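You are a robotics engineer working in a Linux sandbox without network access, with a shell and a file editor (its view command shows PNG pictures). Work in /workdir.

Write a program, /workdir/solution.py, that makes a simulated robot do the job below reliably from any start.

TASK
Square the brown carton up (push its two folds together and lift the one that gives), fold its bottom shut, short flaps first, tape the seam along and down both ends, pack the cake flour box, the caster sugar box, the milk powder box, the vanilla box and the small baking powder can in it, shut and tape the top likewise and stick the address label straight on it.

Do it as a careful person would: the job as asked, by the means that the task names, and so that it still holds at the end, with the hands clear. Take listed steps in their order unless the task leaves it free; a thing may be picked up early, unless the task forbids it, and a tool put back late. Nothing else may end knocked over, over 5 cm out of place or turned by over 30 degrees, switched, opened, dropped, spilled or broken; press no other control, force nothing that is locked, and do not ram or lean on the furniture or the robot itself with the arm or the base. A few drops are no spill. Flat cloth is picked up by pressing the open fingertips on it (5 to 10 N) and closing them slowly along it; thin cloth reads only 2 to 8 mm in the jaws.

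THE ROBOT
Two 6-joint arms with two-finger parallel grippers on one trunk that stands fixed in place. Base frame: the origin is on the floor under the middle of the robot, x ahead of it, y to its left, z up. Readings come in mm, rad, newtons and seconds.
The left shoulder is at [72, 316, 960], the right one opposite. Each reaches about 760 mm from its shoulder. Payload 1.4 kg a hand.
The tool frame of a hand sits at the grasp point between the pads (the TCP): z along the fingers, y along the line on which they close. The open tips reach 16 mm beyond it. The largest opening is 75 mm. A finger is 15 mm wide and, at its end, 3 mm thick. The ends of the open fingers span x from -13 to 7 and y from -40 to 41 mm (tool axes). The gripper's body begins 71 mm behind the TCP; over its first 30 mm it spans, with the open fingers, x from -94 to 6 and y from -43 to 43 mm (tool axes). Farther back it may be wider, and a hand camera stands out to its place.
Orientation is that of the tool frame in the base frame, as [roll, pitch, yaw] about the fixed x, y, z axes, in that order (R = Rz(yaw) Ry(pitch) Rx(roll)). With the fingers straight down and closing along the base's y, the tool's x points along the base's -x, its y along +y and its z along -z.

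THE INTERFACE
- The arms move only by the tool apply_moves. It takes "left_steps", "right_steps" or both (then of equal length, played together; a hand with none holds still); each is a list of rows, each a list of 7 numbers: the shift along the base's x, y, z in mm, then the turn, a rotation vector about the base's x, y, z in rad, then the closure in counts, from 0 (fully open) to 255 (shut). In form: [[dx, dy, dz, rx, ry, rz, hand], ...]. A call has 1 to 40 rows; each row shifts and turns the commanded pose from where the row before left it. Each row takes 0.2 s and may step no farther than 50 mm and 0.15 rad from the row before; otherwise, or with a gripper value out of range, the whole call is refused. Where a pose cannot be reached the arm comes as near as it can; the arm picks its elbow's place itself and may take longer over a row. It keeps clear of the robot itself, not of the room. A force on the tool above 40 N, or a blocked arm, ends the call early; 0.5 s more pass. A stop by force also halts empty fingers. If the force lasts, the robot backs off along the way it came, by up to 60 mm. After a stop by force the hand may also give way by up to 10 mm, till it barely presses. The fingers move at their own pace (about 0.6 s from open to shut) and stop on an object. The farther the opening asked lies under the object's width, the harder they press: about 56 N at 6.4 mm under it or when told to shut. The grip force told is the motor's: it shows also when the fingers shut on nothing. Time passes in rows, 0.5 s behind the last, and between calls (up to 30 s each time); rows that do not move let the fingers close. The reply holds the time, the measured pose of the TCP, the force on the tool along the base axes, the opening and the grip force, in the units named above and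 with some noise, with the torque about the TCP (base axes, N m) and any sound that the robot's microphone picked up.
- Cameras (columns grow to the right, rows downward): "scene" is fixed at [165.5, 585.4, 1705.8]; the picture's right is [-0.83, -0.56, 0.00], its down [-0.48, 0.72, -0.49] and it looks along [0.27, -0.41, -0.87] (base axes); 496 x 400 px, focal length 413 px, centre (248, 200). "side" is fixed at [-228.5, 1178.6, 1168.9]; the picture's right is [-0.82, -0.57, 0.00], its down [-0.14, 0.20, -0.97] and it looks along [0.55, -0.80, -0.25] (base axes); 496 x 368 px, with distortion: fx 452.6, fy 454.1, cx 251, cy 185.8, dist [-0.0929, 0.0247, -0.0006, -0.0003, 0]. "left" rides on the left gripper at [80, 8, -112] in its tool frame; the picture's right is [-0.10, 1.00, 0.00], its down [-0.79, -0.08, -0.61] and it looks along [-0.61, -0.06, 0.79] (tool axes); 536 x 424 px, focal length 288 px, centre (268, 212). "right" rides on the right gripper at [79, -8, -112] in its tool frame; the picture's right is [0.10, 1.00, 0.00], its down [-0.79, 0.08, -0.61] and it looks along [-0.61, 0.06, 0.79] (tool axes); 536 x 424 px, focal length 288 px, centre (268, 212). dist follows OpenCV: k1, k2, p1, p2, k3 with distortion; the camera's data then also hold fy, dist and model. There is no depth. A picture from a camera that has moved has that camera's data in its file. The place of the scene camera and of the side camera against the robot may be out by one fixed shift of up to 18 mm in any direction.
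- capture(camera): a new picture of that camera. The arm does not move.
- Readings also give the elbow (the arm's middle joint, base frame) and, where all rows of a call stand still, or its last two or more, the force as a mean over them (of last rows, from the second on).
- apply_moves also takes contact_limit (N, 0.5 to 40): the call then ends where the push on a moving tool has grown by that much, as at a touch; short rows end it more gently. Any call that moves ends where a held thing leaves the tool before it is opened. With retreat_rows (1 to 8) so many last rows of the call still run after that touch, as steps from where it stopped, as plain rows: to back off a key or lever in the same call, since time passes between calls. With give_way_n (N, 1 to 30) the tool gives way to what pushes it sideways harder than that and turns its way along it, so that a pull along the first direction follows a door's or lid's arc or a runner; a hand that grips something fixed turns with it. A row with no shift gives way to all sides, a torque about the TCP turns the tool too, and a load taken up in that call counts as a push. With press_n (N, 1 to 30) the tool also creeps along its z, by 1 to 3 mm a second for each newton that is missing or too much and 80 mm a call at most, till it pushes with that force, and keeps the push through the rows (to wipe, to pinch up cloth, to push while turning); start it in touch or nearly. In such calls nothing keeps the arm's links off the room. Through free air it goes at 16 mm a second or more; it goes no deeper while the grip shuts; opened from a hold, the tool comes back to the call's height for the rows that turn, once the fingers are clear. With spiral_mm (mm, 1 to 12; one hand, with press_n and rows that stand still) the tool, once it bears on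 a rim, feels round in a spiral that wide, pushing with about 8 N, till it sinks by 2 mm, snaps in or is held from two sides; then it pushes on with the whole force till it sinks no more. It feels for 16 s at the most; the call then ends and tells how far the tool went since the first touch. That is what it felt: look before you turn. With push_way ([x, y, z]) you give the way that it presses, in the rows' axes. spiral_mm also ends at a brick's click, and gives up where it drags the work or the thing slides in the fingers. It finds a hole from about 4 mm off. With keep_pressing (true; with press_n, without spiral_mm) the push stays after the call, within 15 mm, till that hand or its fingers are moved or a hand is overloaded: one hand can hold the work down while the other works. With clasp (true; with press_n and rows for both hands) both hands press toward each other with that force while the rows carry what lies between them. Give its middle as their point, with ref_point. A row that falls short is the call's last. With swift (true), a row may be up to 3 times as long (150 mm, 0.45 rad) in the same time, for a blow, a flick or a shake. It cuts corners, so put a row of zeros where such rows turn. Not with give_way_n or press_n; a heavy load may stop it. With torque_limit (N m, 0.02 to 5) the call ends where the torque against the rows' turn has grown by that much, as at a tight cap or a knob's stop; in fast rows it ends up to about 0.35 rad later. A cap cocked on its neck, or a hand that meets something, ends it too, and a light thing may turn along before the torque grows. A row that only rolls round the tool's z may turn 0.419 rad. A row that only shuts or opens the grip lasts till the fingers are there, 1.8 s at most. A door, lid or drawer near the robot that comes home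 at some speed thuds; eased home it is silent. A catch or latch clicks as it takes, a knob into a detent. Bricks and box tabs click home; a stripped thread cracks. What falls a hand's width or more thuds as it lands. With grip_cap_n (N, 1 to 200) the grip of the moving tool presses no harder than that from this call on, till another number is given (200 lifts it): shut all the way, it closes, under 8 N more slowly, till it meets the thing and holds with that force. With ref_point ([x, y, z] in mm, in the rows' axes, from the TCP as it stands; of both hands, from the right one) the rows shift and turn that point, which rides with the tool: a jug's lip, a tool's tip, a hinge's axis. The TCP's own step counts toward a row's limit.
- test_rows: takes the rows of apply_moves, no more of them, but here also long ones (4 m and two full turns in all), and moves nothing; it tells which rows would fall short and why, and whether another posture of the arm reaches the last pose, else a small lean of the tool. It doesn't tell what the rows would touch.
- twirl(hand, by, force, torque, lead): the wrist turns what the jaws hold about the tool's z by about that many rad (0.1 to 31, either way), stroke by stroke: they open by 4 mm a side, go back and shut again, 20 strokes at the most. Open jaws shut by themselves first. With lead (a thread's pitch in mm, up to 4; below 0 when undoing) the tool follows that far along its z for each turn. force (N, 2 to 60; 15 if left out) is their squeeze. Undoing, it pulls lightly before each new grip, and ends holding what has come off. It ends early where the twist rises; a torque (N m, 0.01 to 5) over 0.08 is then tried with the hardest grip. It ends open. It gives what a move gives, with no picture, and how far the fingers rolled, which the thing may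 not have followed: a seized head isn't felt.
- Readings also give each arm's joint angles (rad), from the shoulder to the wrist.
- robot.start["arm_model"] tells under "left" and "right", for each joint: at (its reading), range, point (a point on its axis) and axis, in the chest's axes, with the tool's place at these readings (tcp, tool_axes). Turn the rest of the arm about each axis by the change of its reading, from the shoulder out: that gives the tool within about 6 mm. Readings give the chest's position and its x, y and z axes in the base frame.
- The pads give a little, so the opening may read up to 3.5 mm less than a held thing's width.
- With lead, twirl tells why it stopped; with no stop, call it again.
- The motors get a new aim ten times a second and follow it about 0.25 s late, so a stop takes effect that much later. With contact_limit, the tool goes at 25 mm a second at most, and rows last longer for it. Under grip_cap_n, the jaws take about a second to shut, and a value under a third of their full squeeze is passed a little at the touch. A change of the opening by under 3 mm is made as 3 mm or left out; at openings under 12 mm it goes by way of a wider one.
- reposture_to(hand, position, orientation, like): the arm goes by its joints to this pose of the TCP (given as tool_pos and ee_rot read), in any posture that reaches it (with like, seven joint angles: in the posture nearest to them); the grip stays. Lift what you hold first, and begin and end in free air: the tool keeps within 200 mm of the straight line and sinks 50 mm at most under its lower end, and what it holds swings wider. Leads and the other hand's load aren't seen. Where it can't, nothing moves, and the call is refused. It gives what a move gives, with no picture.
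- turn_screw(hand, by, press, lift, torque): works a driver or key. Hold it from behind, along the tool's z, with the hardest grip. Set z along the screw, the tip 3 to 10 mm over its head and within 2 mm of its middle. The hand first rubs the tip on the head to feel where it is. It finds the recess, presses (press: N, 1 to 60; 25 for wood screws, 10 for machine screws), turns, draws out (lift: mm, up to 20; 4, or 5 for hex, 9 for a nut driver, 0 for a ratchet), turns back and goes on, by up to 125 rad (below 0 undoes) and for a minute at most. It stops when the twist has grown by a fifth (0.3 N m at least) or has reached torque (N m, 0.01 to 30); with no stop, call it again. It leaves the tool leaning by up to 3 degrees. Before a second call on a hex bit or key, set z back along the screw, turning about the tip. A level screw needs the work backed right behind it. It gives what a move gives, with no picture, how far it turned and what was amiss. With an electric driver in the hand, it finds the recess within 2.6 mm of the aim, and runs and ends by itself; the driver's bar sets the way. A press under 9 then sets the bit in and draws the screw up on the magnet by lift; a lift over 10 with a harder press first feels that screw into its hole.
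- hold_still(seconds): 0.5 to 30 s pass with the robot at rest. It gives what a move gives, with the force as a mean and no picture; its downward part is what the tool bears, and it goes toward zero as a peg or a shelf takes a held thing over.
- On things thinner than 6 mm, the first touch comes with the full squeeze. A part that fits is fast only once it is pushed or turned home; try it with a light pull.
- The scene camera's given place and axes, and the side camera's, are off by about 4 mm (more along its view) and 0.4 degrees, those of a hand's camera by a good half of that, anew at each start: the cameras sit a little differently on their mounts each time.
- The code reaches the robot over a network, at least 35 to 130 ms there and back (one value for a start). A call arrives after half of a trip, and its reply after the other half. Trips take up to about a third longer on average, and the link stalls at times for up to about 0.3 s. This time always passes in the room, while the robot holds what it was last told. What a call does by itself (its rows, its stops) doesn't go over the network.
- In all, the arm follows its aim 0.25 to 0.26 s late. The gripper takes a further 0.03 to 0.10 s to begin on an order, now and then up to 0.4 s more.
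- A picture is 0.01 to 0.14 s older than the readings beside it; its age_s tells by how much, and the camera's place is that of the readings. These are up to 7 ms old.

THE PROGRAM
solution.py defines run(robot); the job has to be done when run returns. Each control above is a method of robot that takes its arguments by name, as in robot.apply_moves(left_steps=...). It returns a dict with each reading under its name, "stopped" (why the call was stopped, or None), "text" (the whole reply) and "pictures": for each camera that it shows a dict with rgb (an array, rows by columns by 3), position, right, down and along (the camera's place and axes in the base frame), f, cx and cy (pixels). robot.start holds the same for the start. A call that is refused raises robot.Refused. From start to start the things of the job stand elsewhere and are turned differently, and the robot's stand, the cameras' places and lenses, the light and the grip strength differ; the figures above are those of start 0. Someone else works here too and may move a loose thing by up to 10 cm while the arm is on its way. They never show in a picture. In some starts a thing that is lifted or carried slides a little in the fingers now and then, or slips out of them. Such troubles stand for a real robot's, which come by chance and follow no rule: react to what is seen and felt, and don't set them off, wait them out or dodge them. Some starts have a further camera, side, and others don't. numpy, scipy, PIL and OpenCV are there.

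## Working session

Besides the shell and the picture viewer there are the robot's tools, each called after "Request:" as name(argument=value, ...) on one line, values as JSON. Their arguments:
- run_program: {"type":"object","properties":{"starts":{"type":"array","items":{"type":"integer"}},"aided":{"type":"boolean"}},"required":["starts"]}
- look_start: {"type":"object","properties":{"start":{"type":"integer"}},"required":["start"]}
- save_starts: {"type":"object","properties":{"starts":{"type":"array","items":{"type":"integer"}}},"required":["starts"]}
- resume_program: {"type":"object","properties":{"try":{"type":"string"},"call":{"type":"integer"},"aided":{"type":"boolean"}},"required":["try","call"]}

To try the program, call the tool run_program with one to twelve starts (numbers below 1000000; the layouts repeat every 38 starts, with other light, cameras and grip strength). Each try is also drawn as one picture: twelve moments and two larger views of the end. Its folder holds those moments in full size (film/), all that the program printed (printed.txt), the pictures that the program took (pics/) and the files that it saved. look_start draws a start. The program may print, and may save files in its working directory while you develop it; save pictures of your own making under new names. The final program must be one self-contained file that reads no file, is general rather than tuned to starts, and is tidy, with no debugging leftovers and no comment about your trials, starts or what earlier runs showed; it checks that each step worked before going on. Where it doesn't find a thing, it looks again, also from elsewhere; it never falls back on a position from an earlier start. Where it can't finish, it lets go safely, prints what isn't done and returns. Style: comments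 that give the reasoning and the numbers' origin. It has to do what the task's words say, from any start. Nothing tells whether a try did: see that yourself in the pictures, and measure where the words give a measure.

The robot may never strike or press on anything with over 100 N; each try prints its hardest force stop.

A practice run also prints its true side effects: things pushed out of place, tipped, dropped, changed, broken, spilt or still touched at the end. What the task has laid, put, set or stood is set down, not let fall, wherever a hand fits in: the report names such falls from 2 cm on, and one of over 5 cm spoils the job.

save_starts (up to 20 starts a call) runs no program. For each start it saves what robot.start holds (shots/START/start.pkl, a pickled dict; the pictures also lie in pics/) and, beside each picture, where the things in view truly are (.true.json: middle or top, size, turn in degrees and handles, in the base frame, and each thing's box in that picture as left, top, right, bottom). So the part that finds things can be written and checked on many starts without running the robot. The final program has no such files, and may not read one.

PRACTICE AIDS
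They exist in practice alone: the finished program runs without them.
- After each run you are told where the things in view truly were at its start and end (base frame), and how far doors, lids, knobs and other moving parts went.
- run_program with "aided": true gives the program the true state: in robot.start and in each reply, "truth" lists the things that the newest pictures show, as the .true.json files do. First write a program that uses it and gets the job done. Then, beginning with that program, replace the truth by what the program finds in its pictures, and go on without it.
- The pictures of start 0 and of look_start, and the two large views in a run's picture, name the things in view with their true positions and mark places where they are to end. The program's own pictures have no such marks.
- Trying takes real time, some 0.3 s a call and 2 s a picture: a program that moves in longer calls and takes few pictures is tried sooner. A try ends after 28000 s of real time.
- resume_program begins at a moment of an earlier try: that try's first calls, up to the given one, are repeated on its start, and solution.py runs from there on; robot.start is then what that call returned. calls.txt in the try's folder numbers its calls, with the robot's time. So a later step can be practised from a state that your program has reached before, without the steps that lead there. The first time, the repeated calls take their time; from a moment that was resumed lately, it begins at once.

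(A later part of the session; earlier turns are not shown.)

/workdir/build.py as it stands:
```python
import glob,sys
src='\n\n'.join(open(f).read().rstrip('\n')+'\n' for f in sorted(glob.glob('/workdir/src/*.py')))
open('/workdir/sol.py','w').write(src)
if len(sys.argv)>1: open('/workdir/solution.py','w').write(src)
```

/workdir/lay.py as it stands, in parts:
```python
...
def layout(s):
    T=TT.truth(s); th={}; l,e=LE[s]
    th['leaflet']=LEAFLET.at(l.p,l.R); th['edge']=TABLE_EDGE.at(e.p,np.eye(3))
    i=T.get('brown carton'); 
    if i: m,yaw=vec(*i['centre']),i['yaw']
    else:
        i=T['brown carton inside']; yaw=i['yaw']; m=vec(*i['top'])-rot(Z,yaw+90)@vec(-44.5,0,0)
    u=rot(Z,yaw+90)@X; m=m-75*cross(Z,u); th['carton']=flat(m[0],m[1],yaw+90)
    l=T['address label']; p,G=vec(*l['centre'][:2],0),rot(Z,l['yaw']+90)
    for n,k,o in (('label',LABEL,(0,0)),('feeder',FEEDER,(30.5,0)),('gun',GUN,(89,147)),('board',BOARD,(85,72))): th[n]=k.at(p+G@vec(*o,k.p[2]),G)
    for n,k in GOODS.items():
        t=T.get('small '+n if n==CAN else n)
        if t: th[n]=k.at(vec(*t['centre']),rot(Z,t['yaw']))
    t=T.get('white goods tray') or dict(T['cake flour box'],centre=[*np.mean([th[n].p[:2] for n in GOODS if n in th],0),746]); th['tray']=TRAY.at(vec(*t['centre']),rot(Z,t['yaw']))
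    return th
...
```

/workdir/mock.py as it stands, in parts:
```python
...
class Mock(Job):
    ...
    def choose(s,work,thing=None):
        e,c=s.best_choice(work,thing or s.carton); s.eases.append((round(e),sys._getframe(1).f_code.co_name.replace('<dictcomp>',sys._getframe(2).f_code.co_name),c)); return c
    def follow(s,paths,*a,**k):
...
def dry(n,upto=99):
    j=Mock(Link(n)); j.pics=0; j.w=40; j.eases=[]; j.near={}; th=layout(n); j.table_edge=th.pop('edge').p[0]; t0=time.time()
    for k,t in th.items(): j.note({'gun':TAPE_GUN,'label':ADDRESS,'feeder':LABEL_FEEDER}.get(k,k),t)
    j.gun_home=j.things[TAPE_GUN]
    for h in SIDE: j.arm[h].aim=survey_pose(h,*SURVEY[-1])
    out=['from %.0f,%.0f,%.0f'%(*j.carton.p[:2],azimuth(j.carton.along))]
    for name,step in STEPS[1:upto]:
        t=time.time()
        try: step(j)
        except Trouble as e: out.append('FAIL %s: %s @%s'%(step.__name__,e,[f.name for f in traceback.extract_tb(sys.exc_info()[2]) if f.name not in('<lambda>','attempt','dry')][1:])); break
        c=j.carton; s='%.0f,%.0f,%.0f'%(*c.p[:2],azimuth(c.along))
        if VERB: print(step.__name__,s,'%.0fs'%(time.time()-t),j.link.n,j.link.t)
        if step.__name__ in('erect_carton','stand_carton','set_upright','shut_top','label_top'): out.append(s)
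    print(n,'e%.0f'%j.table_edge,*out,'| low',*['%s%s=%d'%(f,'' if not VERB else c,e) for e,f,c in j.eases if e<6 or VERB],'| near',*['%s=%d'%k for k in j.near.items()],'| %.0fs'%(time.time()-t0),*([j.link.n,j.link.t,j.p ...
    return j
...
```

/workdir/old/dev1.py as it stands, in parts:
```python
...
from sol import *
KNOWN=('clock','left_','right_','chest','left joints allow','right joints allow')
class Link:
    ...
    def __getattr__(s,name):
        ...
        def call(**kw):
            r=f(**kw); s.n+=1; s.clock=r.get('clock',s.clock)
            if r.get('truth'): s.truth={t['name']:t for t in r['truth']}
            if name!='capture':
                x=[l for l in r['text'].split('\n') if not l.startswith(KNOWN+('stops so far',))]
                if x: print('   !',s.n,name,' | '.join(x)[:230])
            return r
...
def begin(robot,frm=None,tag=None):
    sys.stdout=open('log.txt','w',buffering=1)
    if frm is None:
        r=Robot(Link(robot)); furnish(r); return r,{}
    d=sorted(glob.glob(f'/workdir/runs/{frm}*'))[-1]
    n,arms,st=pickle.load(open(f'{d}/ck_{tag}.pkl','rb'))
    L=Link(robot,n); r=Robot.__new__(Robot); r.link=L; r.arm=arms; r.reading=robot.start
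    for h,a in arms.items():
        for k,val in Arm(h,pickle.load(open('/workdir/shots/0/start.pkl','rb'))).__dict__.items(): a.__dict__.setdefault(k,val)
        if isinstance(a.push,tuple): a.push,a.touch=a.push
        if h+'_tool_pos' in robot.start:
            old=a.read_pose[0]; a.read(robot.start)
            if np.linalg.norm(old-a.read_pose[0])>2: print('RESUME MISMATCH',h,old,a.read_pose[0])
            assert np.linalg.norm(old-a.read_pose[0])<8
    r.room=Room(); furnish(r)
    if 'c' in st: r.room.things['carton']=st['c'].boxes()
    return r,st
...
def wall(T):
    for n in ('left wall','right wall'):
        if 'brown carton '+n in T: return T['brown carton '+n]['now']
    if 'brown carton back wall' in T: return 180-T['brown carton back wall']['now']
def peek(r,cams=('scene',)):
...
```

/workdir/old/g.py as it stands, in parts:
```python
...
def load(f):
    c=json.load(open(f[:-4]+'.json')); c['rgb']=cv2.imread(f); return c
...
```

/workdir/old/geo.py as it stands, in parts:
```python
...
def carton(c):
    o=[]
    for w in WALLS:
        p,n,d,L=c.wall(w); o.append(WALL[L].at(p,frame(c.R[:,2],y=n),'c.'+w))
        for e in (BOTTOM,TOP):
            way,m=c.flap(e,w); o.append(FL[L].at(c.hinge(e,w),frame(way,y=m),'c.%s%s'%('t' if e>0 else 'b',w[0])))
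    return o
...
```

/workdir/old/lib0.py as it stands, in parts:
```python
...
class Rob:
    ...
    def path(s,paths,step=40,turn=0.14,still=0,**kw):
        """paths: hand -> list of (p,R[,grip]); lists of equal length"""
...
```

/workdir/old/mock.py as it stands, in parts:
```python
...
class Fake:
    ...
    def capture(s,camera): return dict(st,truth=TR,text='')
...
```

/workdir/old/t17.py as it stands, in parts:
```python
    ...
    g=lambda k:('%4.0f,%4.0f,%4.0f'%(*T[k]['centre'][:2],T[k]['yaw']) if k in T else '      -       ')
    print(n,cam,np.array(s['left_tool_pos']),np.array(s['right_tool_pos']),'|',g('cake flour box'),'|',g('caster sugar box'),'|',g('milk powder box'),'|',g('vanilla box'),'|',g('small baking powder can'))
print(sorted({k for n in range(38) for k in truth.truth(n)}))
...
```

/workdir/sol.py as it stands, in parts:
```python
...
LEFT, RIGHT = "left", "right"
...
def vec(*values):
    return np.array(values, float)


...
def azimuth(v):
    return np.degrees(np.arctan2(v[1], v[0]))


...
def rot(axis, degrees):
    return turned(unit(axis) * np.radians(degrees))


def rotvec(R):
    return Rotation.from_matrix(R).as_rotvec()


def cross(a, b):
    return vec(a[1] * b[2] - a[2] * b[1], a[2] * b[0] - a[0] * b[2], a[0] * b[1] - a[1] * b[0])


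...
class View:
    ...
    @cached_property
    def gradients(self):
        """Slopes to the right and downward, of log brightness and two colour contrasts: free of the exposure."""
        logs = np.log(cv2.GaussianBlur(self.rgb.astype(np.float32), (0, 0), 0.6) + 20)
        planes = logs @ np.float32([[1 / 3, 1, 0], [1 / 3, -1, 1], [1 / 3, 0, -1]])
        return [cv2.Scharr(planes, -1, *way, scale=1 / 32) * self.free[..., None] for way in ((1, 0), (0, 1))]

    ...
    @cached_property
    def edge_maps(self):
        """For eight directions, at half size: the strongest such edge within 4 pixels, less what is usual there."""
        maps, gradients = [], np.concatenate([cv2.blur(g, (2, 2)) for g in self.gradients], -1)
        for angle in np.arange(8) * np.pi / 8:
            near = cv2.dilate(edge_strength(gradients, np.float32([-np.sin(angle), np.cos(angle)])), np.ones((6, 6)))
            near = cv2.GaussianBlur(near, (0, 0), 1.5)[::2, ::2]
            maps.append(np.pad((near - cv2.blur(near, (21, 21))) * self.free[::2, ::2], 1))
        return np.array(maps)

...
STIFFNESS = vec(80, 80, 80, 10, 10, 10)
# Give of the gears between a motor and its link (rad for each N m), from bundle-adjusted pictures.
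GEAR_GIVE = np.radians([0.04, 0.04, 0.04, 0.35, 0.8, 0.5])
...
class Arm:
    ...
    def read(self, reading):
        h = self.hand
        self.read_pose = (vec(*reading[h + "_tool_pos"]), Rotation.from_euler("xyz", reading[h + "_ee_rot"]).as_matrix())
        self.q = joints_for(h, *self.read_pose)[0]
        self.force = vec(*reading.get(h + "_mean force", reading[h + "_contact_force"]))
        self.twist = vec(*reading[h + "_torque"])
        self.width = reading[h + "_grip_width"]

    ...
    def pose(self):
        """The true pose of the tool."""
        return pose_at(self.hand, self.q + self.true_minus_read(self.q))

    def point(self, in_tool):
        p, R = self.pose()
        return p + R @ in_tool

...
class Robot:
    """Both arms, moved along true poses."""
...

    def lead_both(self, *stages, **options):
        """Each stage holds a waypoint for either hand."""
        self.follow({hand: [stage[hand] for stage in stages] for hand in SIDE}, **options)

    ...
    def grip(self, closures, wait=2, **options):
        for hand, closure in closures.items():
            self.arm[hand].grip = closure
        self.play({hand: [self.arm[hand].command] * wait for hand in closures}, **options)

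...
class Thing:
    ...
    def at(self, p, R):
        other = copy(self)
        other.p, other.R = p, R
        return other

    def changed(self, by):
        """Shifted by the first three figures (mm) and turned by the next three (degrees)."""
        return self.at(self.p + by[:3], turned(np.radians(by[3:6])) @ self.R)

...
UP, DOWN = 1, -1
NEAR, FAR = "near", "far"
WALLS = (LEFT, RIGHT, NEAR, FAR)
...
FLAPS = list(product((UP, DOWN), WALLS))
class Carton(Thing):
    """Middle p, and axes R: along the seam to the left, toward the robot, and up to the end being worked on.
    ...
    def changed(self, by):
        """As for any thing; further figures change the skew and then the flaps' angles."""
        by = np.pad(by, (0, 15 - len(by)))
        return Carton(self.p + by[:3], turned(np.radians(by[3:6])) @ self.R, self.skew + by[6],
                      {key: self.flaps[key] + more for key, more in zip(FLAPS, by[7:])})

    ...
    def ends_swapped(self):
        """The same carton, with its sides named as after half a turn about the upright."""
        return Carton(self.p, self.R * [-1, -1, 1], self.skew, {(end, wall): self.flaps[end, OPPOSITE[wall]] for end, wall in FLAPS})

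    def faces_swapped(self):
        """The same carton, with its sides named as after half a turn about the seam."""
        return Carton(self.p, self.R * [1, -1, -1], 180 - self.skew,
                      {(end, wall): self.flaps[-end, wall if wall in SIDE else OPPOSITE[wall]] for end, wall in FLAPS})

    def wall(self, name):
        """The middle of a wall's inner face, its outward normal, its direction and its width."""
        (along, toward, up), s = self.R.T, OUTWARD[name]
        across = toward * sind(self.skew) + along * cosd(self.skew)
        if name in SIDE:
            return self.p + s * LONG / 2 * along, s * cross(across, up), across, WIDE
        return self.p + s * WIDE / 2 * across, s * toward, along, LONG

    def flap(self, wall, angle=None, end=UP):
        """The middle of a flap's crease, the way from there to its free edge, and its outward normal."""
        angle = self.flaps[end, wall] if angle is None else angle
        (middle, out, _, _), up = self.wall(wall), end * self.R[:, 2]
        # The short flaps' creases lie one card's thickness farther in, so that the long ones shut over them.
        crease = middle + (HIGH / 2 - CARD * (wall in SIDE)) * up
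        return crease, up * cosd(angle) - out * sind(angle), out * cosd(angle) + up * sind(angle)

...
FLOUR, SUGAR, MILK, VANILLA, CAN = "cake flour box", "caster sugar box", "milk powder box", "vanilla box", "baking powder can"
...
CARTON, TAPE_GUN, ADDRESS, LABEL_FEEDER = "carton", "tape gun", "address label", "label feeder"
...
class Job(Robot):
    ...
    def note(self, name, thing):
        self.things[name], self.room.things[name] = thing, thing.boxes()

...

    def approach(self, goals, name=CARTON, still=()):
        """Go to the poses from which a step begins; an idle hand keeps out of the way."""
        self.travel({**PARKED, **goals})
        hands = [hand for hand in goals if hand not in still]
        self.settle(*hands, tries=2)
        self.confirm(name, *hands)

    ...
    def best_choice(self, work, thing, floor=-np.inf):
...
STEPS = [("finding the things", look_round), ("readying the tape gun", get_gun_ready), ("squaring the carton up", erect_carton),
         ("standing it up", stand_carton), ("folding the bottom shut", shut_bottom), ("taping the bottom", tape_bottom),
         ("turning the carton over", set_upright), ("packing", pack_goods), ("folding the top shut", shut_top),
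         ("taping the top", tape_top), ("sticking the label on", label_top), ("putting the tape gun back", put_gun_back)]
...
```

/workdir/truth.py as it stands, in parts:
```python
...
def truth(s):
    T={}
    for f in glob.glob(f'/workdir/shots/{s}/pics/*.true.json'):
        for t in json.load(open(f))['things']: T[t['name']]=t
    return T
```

```bash
cd /workdir; cat > dev.py <<'E'
# development harness: runs sol.STEPS with logging against the truth, checkpoints, saved views
import sys,pickle,os,glob,time,traceback
import numpy as np
np.set_printoptions(precision=1,suppress=True,linewidth=170)
import sol
from sol import *
KNOWN=('clock','left_','right_','chest','left joints allow','right joints allow','stops so far')
OPT=dict(override=False,verbose=False,scene=False)
class Link:
    def __init__(s,robot,n=0): s.r=robot; s.start=robot.start; s.Refused=robot.Refused; s.n=n; s.truth={}; s.last={}; s.clock=robot.start.get('clock',0)
    def __getattr__(s,name):
        f=getattr(s.r,name)
        def call(**kw):
            try: r=f(**kw)
            except Exception as e: print('   ! refused',s.n,where(),str(e)[:200]); raise
            s.n+=1; s.clock=r.get('clock',s.clock)
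            if name=='capture': s.last={t['name']:t for t in r.get('truth') or []}; s.truth.update(s.last)
            else:
                s.truth={}
                x=[l for l in r['text'].split('\n') if not l.startswith(KNOWN)]
                if x: print('   !',s.n,where(),' | '.join(x)[:200])
            return r
        return call
SKIP={'call','send','play','follow','lead','lead_both','shift','grip','travel','settle','pictures','locate','approach','look','confirm','where','_follow','_locate','_look','_confirm','<lambda>','<listcomp>','<dictcomp>','_require','require','_choose','choose','go'}
def where():
    f=sys._getframe(1)
    while f.f_back and f.f_code.co_name in SKIP: f=f.f_back
    return '%s:%d'%(f.f_code.co_name,f.f_lineno-f.f_code.co_firstlineno)
FR=[np.zeros(3),np.eye(3)]
def to_arm(p): return FR[1]@vec(*p)+FR[0]
TNAME={CAN:'small baking powder can',**{n:n for n in (FLOUR,SUGAR,MILK,VANILLA,TAPE_GUN,ADDRESS)}}
def fit_frame(job,T):
    P=[(vec(*T[t]['centre']),job.things[n].p,n) for n,t in TNAME.items() if t in T and n in job.things]
    if 'brown carton' in T: w=job.carton.wall(NEAR); P.append((vec(*T['brown carton']['centre']),w[0]+1.75*w[1],CARTON))
    r=lambda x:np.ravel([(rot(Z,x[2]+1e-9)@a-b)[:2]+x[:2] for a,b,_ in P])
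    x=least_squares(r,np.zeros(3),loss='soft_l1').x; FR[:]=vec(*x[:2],0),rot(Z,x[2]+1e-9)
    print('frame',x,' '.join('%s(%.0f,%.0f)'%(p[2].split()[-2 if 'box' in p[2] else -1],*e) for p,e in zip(P,r(x).reshape(-1,2))))
def variants(c): return [c,c.ends_swapped(),c.faces_swapped(),c.faces_swapped().ends_swapped()]
WN={'front':NEAR,'back':FAR,'left':LEFT,'right':RIGHT}
def true_carton(T,guess):
    obs=[((UP if n.split()[3]=='bottom' else DOWN,WN[n.split()[2]]),to_arm(t['pivot']),FR[1]@vec(*t['axis']),t['now']) for n,t in T.items() if n.endswith('flap')]
    if len(obs)<2: return None
    w=[T['brown carton '+n]['now'] if n!='back wall' else 180-T['brown carton '+n]['now'] for n in ('left wall','right wall','back wall') if 'brown carton '+n in T]
    best=None
    for k,g in enumerate(variants(guess)):
        c=Carton(g.p,g.R,w[0] if w else g.skew,{**g.flaps,**{o[0]:o[3] for o in obs}})
        def res(x):
            d=c.changed(x); o=[]
            for (e,wl),p,a,_ in obs:
                cr,way,n=d.flap(wl,0,e); o+=[cr+1.75*n-p,60*(cross(n,way)-a)]
            return np.r_[np.ravel(o),x[3:]*.005]
        s=least_squares(res,np.zeros(6)); cost=np.linalg.norm(s.x[3:])/57+np.abs(s.fun).max()/20
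        if best is None or cost<best[0]:
            t=variants(c.changed(s.x))[k]; mark=variants(Carton(g.p,g.R,90,{**dict.fromkeys(FLAPS,0),**{o[0]:1 for o in obs}}))[k]
            t.seen=[key for key in FLAPS if mark.flaps[key]]; t.has_skew=bool(w); t.res=np.abs(s.fun).max(); best=cost,t
    return best[1]
def true_thing(name,T,guess):
    if name==CARTON: return true_carton(T,guess)
    t=T.get(TNAME.get(name))
    if t:
        per=90 if name in(TAPE_GUN,ADDRESS) else 180; d=(t['yaw']+azimuth(FR[1][:,0])-azimuth(guess.R[:,0])+per/2)%per-per/2
        o=guess.at(to_arm(t['centre']),rot(Z,d+1e-9)@guess.R); o.tilt=t.get('tilt'); return o
def brief(c):
    if not isinstance(c,Carton): return '(%.0f,%.0f,%.0f) az%.0f'%(*c.p,azimuth(c.R[:,0]))
    return '(%.0f,%.0f,%.0f) az%.0f sk%.0f '%(*c.p,azimuth(c.along),c.skew)+','.join('%.0f'%c.flaps[UP,w] for w in WALLS)
def differ(c,t):
    e=(c.p-t.p); r=np.degrees(rotvec(c.R@t.R.T))
    if not isinstance(c,Carton): return 'd(%.0f,%.0f,%.0f) yaw%.1f tilt%s'%(*e,r[2],t.tilt),np.abs(e[:2]).max()>9 or abs(r[2])>6
    f=[c.flaps[UP,w]-t.flaps[UP,w] if (UP,w) in t.seen else None for w in WALLS]
    low=[t.flaps[k] for k in t.seen if k[0]==DOWN and abs(t.flaps[k]-c.flaps[k])>5]
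    return ('d(%.0f,%.0f,%.0f) r(%.0f,%.0f,%.1f) '%(*e,*r)+('sk%.0f '%(c.skew-t.skew) if t.has_skew else '')+','.join('?' if v is None else '%.0f'%v for v in f)+(' low%s'%low if low else ''),
            np.abs(e).max()>9 or abs(r[2])>4 or abs(c.skew-t.skew)>6 or max(abs(v or 0) for v in f)>9)
def bare(v):
    v=copy(v); v.__dict__={k:x for k,x in v.__dict__.items() if k not in('gradients','edge_maps')}; v.colour_maps={}; return v
VIEWS=[]
look0=Robot.look
def _look(s,hand):
    v=look0(s,hand); v.truth=s.link.last; v.n=s.link.n; v.tool=s.arm[hand].pose(); v.width=s.arm[hand].width; v.hold=s.hold; VIEWS.append(v); return v
Robot.look=_look
def record(kind,job,**k):
    things={n:t for n,t in job.things.items()}
    pickle.dump(dict(views=[bare(v) for v in VIEWS],things=things,frame=list(FR),where=where(),**k),open('%s_%04d.pkl'%(kind,job.link.n),'wb'))
merit0=sol.merit; MER=[]
def _merit(*a): m=merit0(*a); MER.append(m); return m
sol.merit=_merit
locate0=Job.locate
def _locate(s,name,*g,**k):
    VIEWS.clear(); MER.clear(); guess=g[0] if g else s.things[name]; t0=time.process_time()
    try: c=locate0(s,name,*g,**k); err=None
    except Trouble as e: c,err=guess,e
    t1=time.process_time()-t0
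    if OPT['scene']: s.link.capture(camera='scene')
    t=true_thing(name,s.link.truth,c); d,bad=differ(c,t) if t else ('',False)
    print('#%d %s %s %s m%.2f/%dv %.0fs %s%s'%(s.link.n,where(),name.split()[-2 if 'box' in name else -1],brief(c),max(MER or [0]),len(VIEWS),t1,d,' BAD' if bad or err else ''))
    record('loc',s,name=name,guesses=g or (guess,),result=c,true=t)
    if OPT['override'] and t and (bad or err):
        t=Carton(t.p,t.R,t.skew,t.flaps) if name==CARTON else t; s.note(name,t); return t
    if err: raise err
    return c
Job.locate=_locate
confirm0=Job.confirm
def _confirm(s,name,*hands):
    VIEWS.clear(); MER.clear(); c=s.things[name]; err=None
    try: confirm0(s,name,*hands)
    except Trouble as e: err=e
    t=true_thing(name,s.link.truth,c); d,bad=differ(c,t) if t else ('',False)
    if err or bad or OPT['verbose']: print('   c',s.link.n,where(),np.round(np.array(MER)*100),d,err or '')
    record('con',s,name=name,true=t,merit=list(MER))
    if err and not(OPT['override'] and not bad): raise err
Job.confirm=_confirm
follow0=Robot.follow
def _follow(s,paths,*a,**k):
    try: follow0(s,paths,*a,**k)
    finally:
        o=''
        for h in paths:
            m=s.arm[h]; p,R=m.pose(); o+=' %s%s e%s r%s F%s w%.1f'%(h[0],np.int32(np.round(m.point(m.touch))),np.int32(np.round(m.point(m.touch)-m.aim[0]-m.aim[1]@m.touch)),np.int32(np.round(np.degrees(rotvec(R@m.aim[1].T)))),np.int32(np.round(m.force)),m.width)
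        print(s.link.n,where(),o,file=MOVES)
Robot.follow=_follow
choose0=Job.choose
def _choose(s,work,thing=None):
    e,c=s.best_choice(work,thing or s.carton)
    if e<3: print('   low',where(),c,round(e))
    return choose0(s,work,thing)
Job.choose=_choose
def save_ck(job,k):
    job.grip({h:a.grip for h,a in job.arm.items()},wait=1)
    d={a:b for a,b in job.__dict__.items() if a not in('link','reading')}
    pickle.dump((job.link.n,d,list(FR)),open('ck_%d.pkl'%k,'wb')); print('== ck%d call %d t%.0f'%(k,job.link.n,job.link.clock))
def begin(robot,frm=None,**opt):
    global MOVES
    OPT.update(opt); sys.stdout=open('log.txt','w',buffering=1); MOVES=open('moves.txt','w',buffering=1)
    if frm is None: return Job(Link(robot)),0
    run_,k=frm; n,d,fr=pickle.load(open(glob.glob(f'/workdir/runs/{run_}*')[0]+f'/ck_{k}.pkl','rb')); FR[:]=fr
    L=Link(robot,n); L.start=pickle.load(open('/workdir/shots/0/start.pkl','rb')); job=Job(L); job.__dict__.update(d); job.reading=robot.start
    for h,a in job.arm.items():
        old=a.read_pose[0]; a.read(robot.start); assert np.linalg.norm(old-a.read_pose[0])<8,'RESUME MISMATCH'
    return job,k
def main(robot,frm=None,upto=99,steps=None,**opt):
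    job,k0=begin(robot,frm,**opt)
    for k,(name,step) in enumerate(STEPS):
        if k<k0 or k>=upto or (steps and k not in steps): continue
        t=time.process_time(); VIEWS.clear(); MER.clear()
        try: step(job)
        except Exception as e:
            print('FAILED',name,repr(e),[f'{f.name}:{f.lineno}' for f in traceback.extract_tb(sys.exc_info()[2])][1:]); job.link.capture(camera='scene'); break
        finally:
            if k==0:
                T={t['name']:t for t in robot.start.get('truth',[])}
                for v in VIEWS: T.update(v.truth)
                if T and CARTON in job.things: fit_frame(job,T)
                record('survey',job); print('edge',job.table_edge,'views',len(VIEWS),'carton',CARTON in job.things and brief(job.carton))
        print('-- %s cpu %.0fs'%(name,time.process_time()-t),end=' '); save_ck(job,k+1)
    return job
E
cat > solution.py <<'E'
import sys; sys.path.insert(0,'/workdir')
from dev import *
def run(robot): main(robot,upto=4,override=True)
E
cat > lg.sh <<'E'
for d in /workdir/runs/$1_start${2:-*}; do echo "=== $(basename $d)"; cat $d/log.txt | cut -c1-${W:-230}; done
E
python3 build.py; python3 -c "import dev"
```

```text
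(no output)
```

Request:
run_program(starts=[36,3,10,17], aided=true)

```text
start 36: the program ran to its end; ended at 77 s after 37 calls; force stops 0; side effects: none; picture: runs/068_start36/film.png
truly, at the start (base frame, mm): brown carton middle [423.0, 95.0, 742.0], turned -88.0 degrees; cake flour box middle [457.0, 333.0, 764.0], turned -170.0 degrees; brown carton inside top [379.0, 94.0, 818.0], turned -88.0 degrees; caster sugar box middle [442.0, 417.0, 761.0], turned -170.0 degrees; milk powder box middle [472.0, 500.0, 759.0], turned -170.0 degrees; vanilla box middle [455.0, 566.0, 758.0], turned -170.0 degrees; small baking powder can middle [365.0, 514.0, 764.0], turned -170.0 degrees; address label middle [393.0, -417.0, 823.0], turned -88.0 degrees; brown carton back bottom flap middle [338.0, -57.0, 751.0], turned to 0.0 degrees (shut 90.0, open 0.0); brown carton front bottom flap middle [334.0, 92.0, 742.0], turned to 0.0 degrees (shut 90.0, open 0.0); brown carton left bottom flap middle [337.0, 128.0, 748.0], turned to 0.0 degrees (shut 90.0, open 0.0); brown carton back wall middle [427.0, -55.0, 751.0], turned to 178.0 degrees (shut 90.0, open 0.0); brown carton left wall middle [422.0, 130.0, 748.0], turned to 2.0 degrees (shut 90.0, open 0.0); brown carton back top flap middle [516.0, -53.0, 751.0], turned to 0.0 degrees (shut 90.0, open 0.0); brown carton front top flap middle [512.0, 97.0, 742.0], turned to 0.0 degrees (shut 90.0, open 0.0); brown carton left top flap middle [507.0, 132.0, 748.0], turned to 0.0 degrees (shut 90.0, open 0.0)
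truly, at the end (base frame, mm): brown carton middle [423.0, 95.0, 742.0], turned -88.0 degrees; cake flour box middle [457.0, 333.0, 764.0], turned -170.0 degrees; brown carton inside top [379.0, 94.0, 818.0], turned -88.0 degrees; caster sugar box middle [442.0, 417.0, 761.0], turned -170.0 degrees; milk powder box middle [472.0, 500.0, 759.0], turned -170.0 degrees; vanilla box middle [455.0, 566.0, 758.0], turned -170.0 degrees; small baking powder can middle [365.0, 514.0, 764.0], turned -170.0 degrees; address label middle [393.0, -417.0, 823.0], turned -88.0 degrees; label feeder middle [419.0, -416.0, 785.0], turned -88.0 degrees; tape board middle [476.0, -343.0, 744.0], turned -88.0 degrees; white goods tray middle [437.0, 441.0, 746.0], turned -170.0 degrees; red tape gun middle [477.0, -268.0, 777.0], turned 2.0 degrees; brown carton left wall middle [422.0, 130.0, 748.0], turned to 2.0 degrees (shut 90.0, open 0.0); brown carton left top flap middle [507.0, 132.0, 748.0], turned to 0.0 degrees (shut 90.0, open 0.0); brown carton left bottom flap middle [337.0, 128.0, 748.0], turned to 0.0 degrees (shut 90.0, open 0.0); brown carton front top flap middle [512.0, 97.0, 742.0], turned to 0.0 degrees (shut 90.0, open 0.0)
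truly, parts that move: brown carton back bottom flap turns from 90 (shut) to 0 (open) degrees: 0 at the start, 0 to 0 on the way, 0 at the end; brown carton front bottom flap turns from 90 (shut) to 0 (open) degrees: 0 at the start, 0 to 0 on the way, 0 at the end; brown carton left bottom flap turns from 90 (shut) to 0 (open) degrees: 0 at the start, 0 to 0 on the way, 0 at the end; brown carton back wall turns from 90 (shut) to 0 (open) degrees: 178 at the start, 178 to 178 on the way, 178 at the end; brown carton left wall turns from 90 (shut) to 0 (open) degrees: 2 at the start, 2 to 2 on the way, 2 at the end; brown carton back top flap turns from 90 (shut) to 0 (open) degrees: 0 at the start, 0 to 0 on the way, 0 at the end; brown carton front top flap turns from 90 (shut) to 0 (open) degrees: 0 at the start, 0 to 0 on the way, 0 at the end; brown carton left top flap turns from 90 (shut) to 0 (open) degrees: 0 at the start, 0 to 0 on the way, 0 at the end

start 3: the program ran to its end; ended at 144 s after 76 calls; force stops 0; side effects: kit carton is still touched; kit carton right is still touched; kit carton back is still touched; picture: runs/068_start3/film.png
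truly, at the start (base frame, mm): brown carton middle [447.0, 52.0, 742.0], turned -87.0 degrees; cake flour box middle [408.0, 355.0, 764.0], turned 166.0 degrees; brown carton inside top [403.0, 50.0, 818.0], turned -87.0 degrees; caster sugar box middle [429.0, 438.0, 761.0], turned 166.0 degrees; milk powder box middle [492.0, 501.0, 759.0], turned 166.0 degrees; vanilla box middle [504.0, 568.0, 758.0], turned 166.0 degrees; small baking powder can middle [400.0, 559.0, 764.0], turned 166.0 degrees; address label middle [433.0, -430.0, 823.0], turned -87.0 degrees; label feeder middle [459.0, -429.0, 785.0], turned -87.0 degrees; tape board middle [514.0, -354.0, 744.0], turned -87.0 degrees; red tape gun middle [513.0, -278.0, 777.0], turned 3.0 degrees; brown carton right bottom flap middle [373.0, -137.0, 744.0], turned to -0.0 degrees (shut 90.0, open 0.0); white goods tray middle [435.0, 462.0, 746.0], turned 166.0 degrees; brown carton back bottom flap middle [367.0, -102.0, 751.0], turned to 0.0 degrees (shut 90.0, open 0.0); brown carton right wall middle [458.0, -133.0, 744.0], turned to 2.0 degrees (shut 90.0, open 0.0); brown carton back wall middle [456.0, -97.0, 751.0], turned to 178.0 degrees (shut 90.0, open 0.0)
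truly, at the end (base frame, mm): brown carton middle [438.0, 115.0, 742.0], turned -85.0 degrees; cake flour box middle [408.0, 355.0, 764.0], turned 166.0 degrees; brown carton inside top [393.0, 110.0, 818.0], turned -85.0 degrees; caster sugar box middle [429.0, 438.0, 761.0], turned 166.0 degrees; milk powder box middle [492.0, 501.0, 759.0], turned 166.0 degrees; vanilla box middle [504.0, 568.0, 758.0], turned 166.0 degrees; small baking powder can middle [400.0, 559.0, 764.0], turned 166.0 degrees; address label middle [433.0, -430.0, 823.0], turned -87.0 degrees; brown carton left bottom flap middle [350.0, 142.0, 748.0], turned to 0.0 degrees (shut 90.0, open 0.0); brown carton right bottom flap middle [371.0, -78.0, 744.0], turned to -0.0 degrees (shut 90.0, open 0.0); brown carton left wall middle [434.0, 150.0, 748.0], turned to 2.0 degrees (shut 90.0, open 0.0); brown carton right wall middle [455.0, -70.0, 744.0], turned to 2.0 degrees (shut 90.0, open 0.0); brown carton front bottom flap middle [349.0, 106.0, 742.0], turned to 0.0 degrees (shut 90.0, open 0.0); brown carton back bottom flap middle [364.0, -43.0, 751.0], turned to 0.0 degrees (shut 90.0, open 0.0); brown carton back wall middle [452.0, -35.0, 751.0], turned to 178.0 degrees (shut 90.0, open 0.0); brown carton right top flap middle [540.0, -61.0, 744.0], turned to -0.0 degrees (shut 90.0, open 0.0)
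truly, parts that move: brown carton right bottom flap turns from 90 (shut) to 0 (open) degrees: -0 at the start, -0 to -0 on the way, -0 at the end; brown carton back bottom flap turns from 90 (shut) to 0 (open) degrees: 0 at the start, 0 to 0 on the way, 0 at the end; brown carton right wall turns from 90 (shut) to 0 (open) degrees: 2 at the start, 2 to 2 on the way, 2 at the end; brown carton back wall turns from 90 (shut) to 0 (open) degrees: 178 at the start, 178 to 178 on the way, 178 at the end; brown carton left bottom flap turns from 90 (shut) to 0 (open) degrees: 0 at the start, 0 to 0 on the way, 0 at the end; brown carton left wall turns from 90 (shut) to 0 (open) degrees: 2 at the start, 2 to 2 on the way, 2 at the end; brown carton front bottom flap turns from 90 (shut) to 0 (open) degrees: 0 at the start, 0 to 0 on the way, 0 at the end; brown carton left top flap turns from 90 (shut) to 0 (open) degrees: 0 at the start, 0 to 0 on the way, 0 at the end

start 10: the program ran to its end; ended at 143 s after 76 calls; force stops 0; side effects: kit carton back is still touched; kit carton front bottom is still touched; picture: runs/068_start10/film.png
truly, at the start (base frame, mm): brown carton middle [501.0, 2.0, 742.0], turned -90.0 degrees; cake flour box middle [638.0, 292.0, 764.0], turned -91.0 degrees; brown carton inside top [456.0, 2.0, 818.0], turned -90.0 degrees; caster sugar box middle [553.0, 293.0, 761.0], turned -91.0 degrees; milk powder box middle [477.0, 339.0, 759.0], turned -91.0 degrees; vanilla box middle [409.0, 335.0, 758.0], turned -91.0 degrees; small baking powder can middle [443.0, 237.0, 764.0], turned -91.0 degrees; address label middle [482.0, -496.0, 823.0], turned -86.0 degrees; brown carton back bottom flap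 middle [413.0, -149.0, 751.0], turned to 0.0 degrees (shut 90.0, open 0.0); brown carton front bottom flap middle [412.0, 1.0, 742.0], turned to 0.0 degrees (shut 90.0, open 0.0); brown carton right bottom flap middle [417.0, -184.0, 744.0], turned to -0.0 degrees (shut 90.0, open 0.0); brown carton left bottom flap middle [415.0, 36.0, 748.0], turned to 0.0 degrees (shut 90.0, open 0.0); brown carton back wall middle [502.0, -148.0, 751.0], turned to 178.0 degrees (shut 90.0, open 0.0); brown carton right wall middle [502.0, -183.0, 744.0], turned to 2.0 degrees (shut 90.0, open 0.0); brown carton left wall middle [500.0, 37.0, 748.0], turned to 2.0 degrees (shut 90.0, open 0.0); brown carton back top flap middle [591.0, -147.0, 751.0], turned to 0.0 degrees (shut 90.0, open 0.0)
truly, at the end (base frame, mm): brown carton middle [477.0, 36.0, 742.0], turned -88.0 degrees; cake flour box middle [638.0, 292.0, 764.0], turned -91.0 degrees; brown carton inside top [433.0, 34.0, 818.0], turned -88.0 degrees; caster sugar box middle [553.0, 293.0, 761.0], turned -91.0 degrees; milk powder box middle [477.0, 339.0, 759.0], turned -91.0 degrees; vanilla box middle [409.0, 335.0, 758.0], turned -91.0 degrees; small baking powder can middle [443.0, 237.0, 764.0], turned -91.0 degrees; address label middle [482.0, -496.0, 823.0], turned -86.0 degrees; brown carton left bottom flap middle [391.0, 67.0, 748.0], turned to 0.0 degrees (shut 90.0, open 0.0); brown carton right wall middle [485.0, -149.0, 744.0], turned to 2.0 degrees (shut 90.0, open 0.0); brown carton left wall middle [476.0, 71.0, 748.0], turned to 2.0 degrees (shut 90.0, open 0.0); brown carton right bottom flap middle [400.0, -153.0, 744.0], turned to -0.0 degrees (shut 90.0, open 0.0); brown carton front bottom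 flap middle [389.0, 32.0, 742.0], turned to 0.0 degrees (shut 90.0, open 0.0); brown carton back wall middle [483.0, -114.0, 751.0], turned to 178.0 degrees (shut 90.0, open 0.0); brown carton back bottom flap middle [395.0, -118.0, 751.0], turned to 0.0 degrees (shut 90.0, open 0.0); brown carton right top flap middle [570.0, -146.0, 744.0], turned to -0.0 degrees (shut 90.0, open 0.0)
truly, parts that move: brown carton back bottom flap turns from 90 (shut) to 0 (open) degrees: 0 at the start, 0 to 0 on the way, 0 at the end; brown carton front bottom flap turns from 90 (shut) to 0 (open) degrees: 0 at the start, 0 to 0 on the way, 0 at the end; brown carton right bottom flap turns from 90 (shut) to 0 (open) degrees: -0 at the start, -0 to -0 on the way, -0 at the end; brown carton left bottom flap turns from 90 (shut) to 0 (open) degrees: 0 at the start, 0 to 0 on the way, 0 at the end; brown carton back wall turns from 90 (shut) to 0 (open) degrees: 178 at the start, 178 to 178 on the way, 178 at the end; brown carton right wall turns from 90 (shut) to 0 (open) degrees: 2 at the start, 2 to 2 on the way, 2 at the end; brown carton left wall turns from 90 (shut) to 0 (open) degrees: 2 at the start, 2 to 2 on the way, 2 at the end; brown carton back top flap turns from 90 (shut) to 0 (open) degrees: 0 at the start, 0 to 0 on the way, 0 at the end

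start 17: the program ran to its end; ended at 141 s after 76 calls; force stops 0; side effects: kit carton right is still touched; picture: runs/068_start17/film.png
truly, at the start (base frame, mm): brown carton middle [502.0, 124.0, 742.0], turned -91.0 degrees; cake flour box middle [475.0, 328.0, 764.0], turned -177.0 degrees; brown carton inside top [458.0, 125.0, 818.0], turned -91.0 degrees; caster sugar box middle [470.0, 412.0, 761.0], turned -177.0 degrees; milk powder box middle [510.0, 492.0, 759.0], turned -177.0 degrees; vanilla box middle [501.0, 560.0, 758.0], turned -177.0 degrees; small baking powder can middle [405.0, 519.0, 764.0], turned -177.0 degrees; address label middle [431.0, -364.0, 823.0], turned -87.0 degrees; brown carton back bottom flap middle [410.0, -24.0, 751.0], turned to 0.0 degrees (shut 90.0, open 0.0); brown carton right bottom flap middle [413.0, -59.0, 744.0], turned to -0.0 degrees (shut 90.0, open 0.0); brown carton front bottom flap middle [413.0, 126.0, 742.0], turned to 0.0 degrees (shut 90.0, open 0.0); brown carton left bottom flap middle [418.0, 161.0, 748.0], turned to 0.0 degrees (shut 90.0, open 0.0); brown carton back wall middle [499.0, -26.0, 751.0], turned to 178.0 degrees (shut 90.0, open 0.0); brown carton right wall middle [498.0, -61.0, 744.0], turned to 2.0 degrees (shut 90.0, open 0.0); brown carton left wall middle [503.0, 159.0, 748.0], turned to 2.0 degrees (shut 90.0, open 0.0); brown carton back top flap middle [588.0, -28.0, 751.0], turned to 0.0 degrees (shut 90.0, open 0.0)
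truly, at the end (base frame, mm): brown carton middle [423.0, 156.0, 742.0], turned -82.0 degrees; cake flour box middle [475.0, 328.0, 764.0], turned -177.0 degrees; brown carton inside top [379.0, 150.0, 818.0], turned -82.0 degrees; caster sugar box middle [470.0, 412.0, 761.0], turned -177.0 degrees; milk powder box middle [510.0, 492.0, 759.0], turned -177.0 degrees; vanilla box middle [501.0, 560.0, 758.0], turned -177.0 degrees; small baking powder can middle [405.0, 519.0, 764.0], turned -177.0 degrees; address label middle [431.0, -364.0, 823.0], turned -87.0 degrees; brown carton left bottom flap middle [334.0, 180.0, 748.0], turned to 0.0 degrees (shut 90.0, open 0.0); brown carton right wall middle [448.0, -27.0, 744.0], turned to 2.0 degrees (shut 90.0, open 0.0); brown carton left wall middle [418.0, 191.0, 748.0], turned to 2.0 degrees (shut 90.0, open 0.0); brown carton right bottom flap middle [364.0, -39.0, 744.0], turned to -0.0 degrees (shut 90.0, open 0.0); brown carton front bottom flap middle [335.0, 144.0, 742.0], turned to 0.0 degrees (shut 90.0, open 0.0); brown carton back wall middle [444.0, 8.0, 751.0], turned to 178.0 degrees (shut 90.0, open 0.0); brown carton back bottom flap middle [356.0, -4.0, 751.0], turned to 0.0 degrees (shut 90.0, open 0.0); brown carton right top flap middle [532.0, -15.0, 744.0], turned to -0.0 degrees (shut 90.0, open 0.0)
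truly, parts that move: brown carton back bottom flap turns from 90 (shut) to 0 (open) degrees: 0 at the start, 0 to 0 on the way, 0 at the end; brown carton right bottom flap turns from 90 (shut) to 0 (open) degrees: -0 at the start, -0 to -0 on the way, -0 at the end; brown carton front bottom flap turns from 90 (shut) to 0 (open) degrees: 0 at the start, 0 to 0 on the way, 0 at the end; brown carton left bottom flap turns from 90 (shut) to 0 (open) degrees: 0 at the start, 0 to 0 on the way, 0 at the end; brown carton back wall turns from 90 (shut) to 0 (open) degrees: 178 at the start, 178 to 178 on the way, 178 at the end; brown carton right wall turns from 90 (shut) to 0 (open) degrees: 2 at the start, 2 to 2 on the way, 2 at the end; brown carton left wall turns from 90 (shut) to 0 (open) degrees: 2 at the start, 2 to 2 on the way, 2 at the end; brown carton back top flap turns from 90 (shut) to 0 (open) degrees: 0 at the start, 0 to 0 on the way, 0 at the end
```

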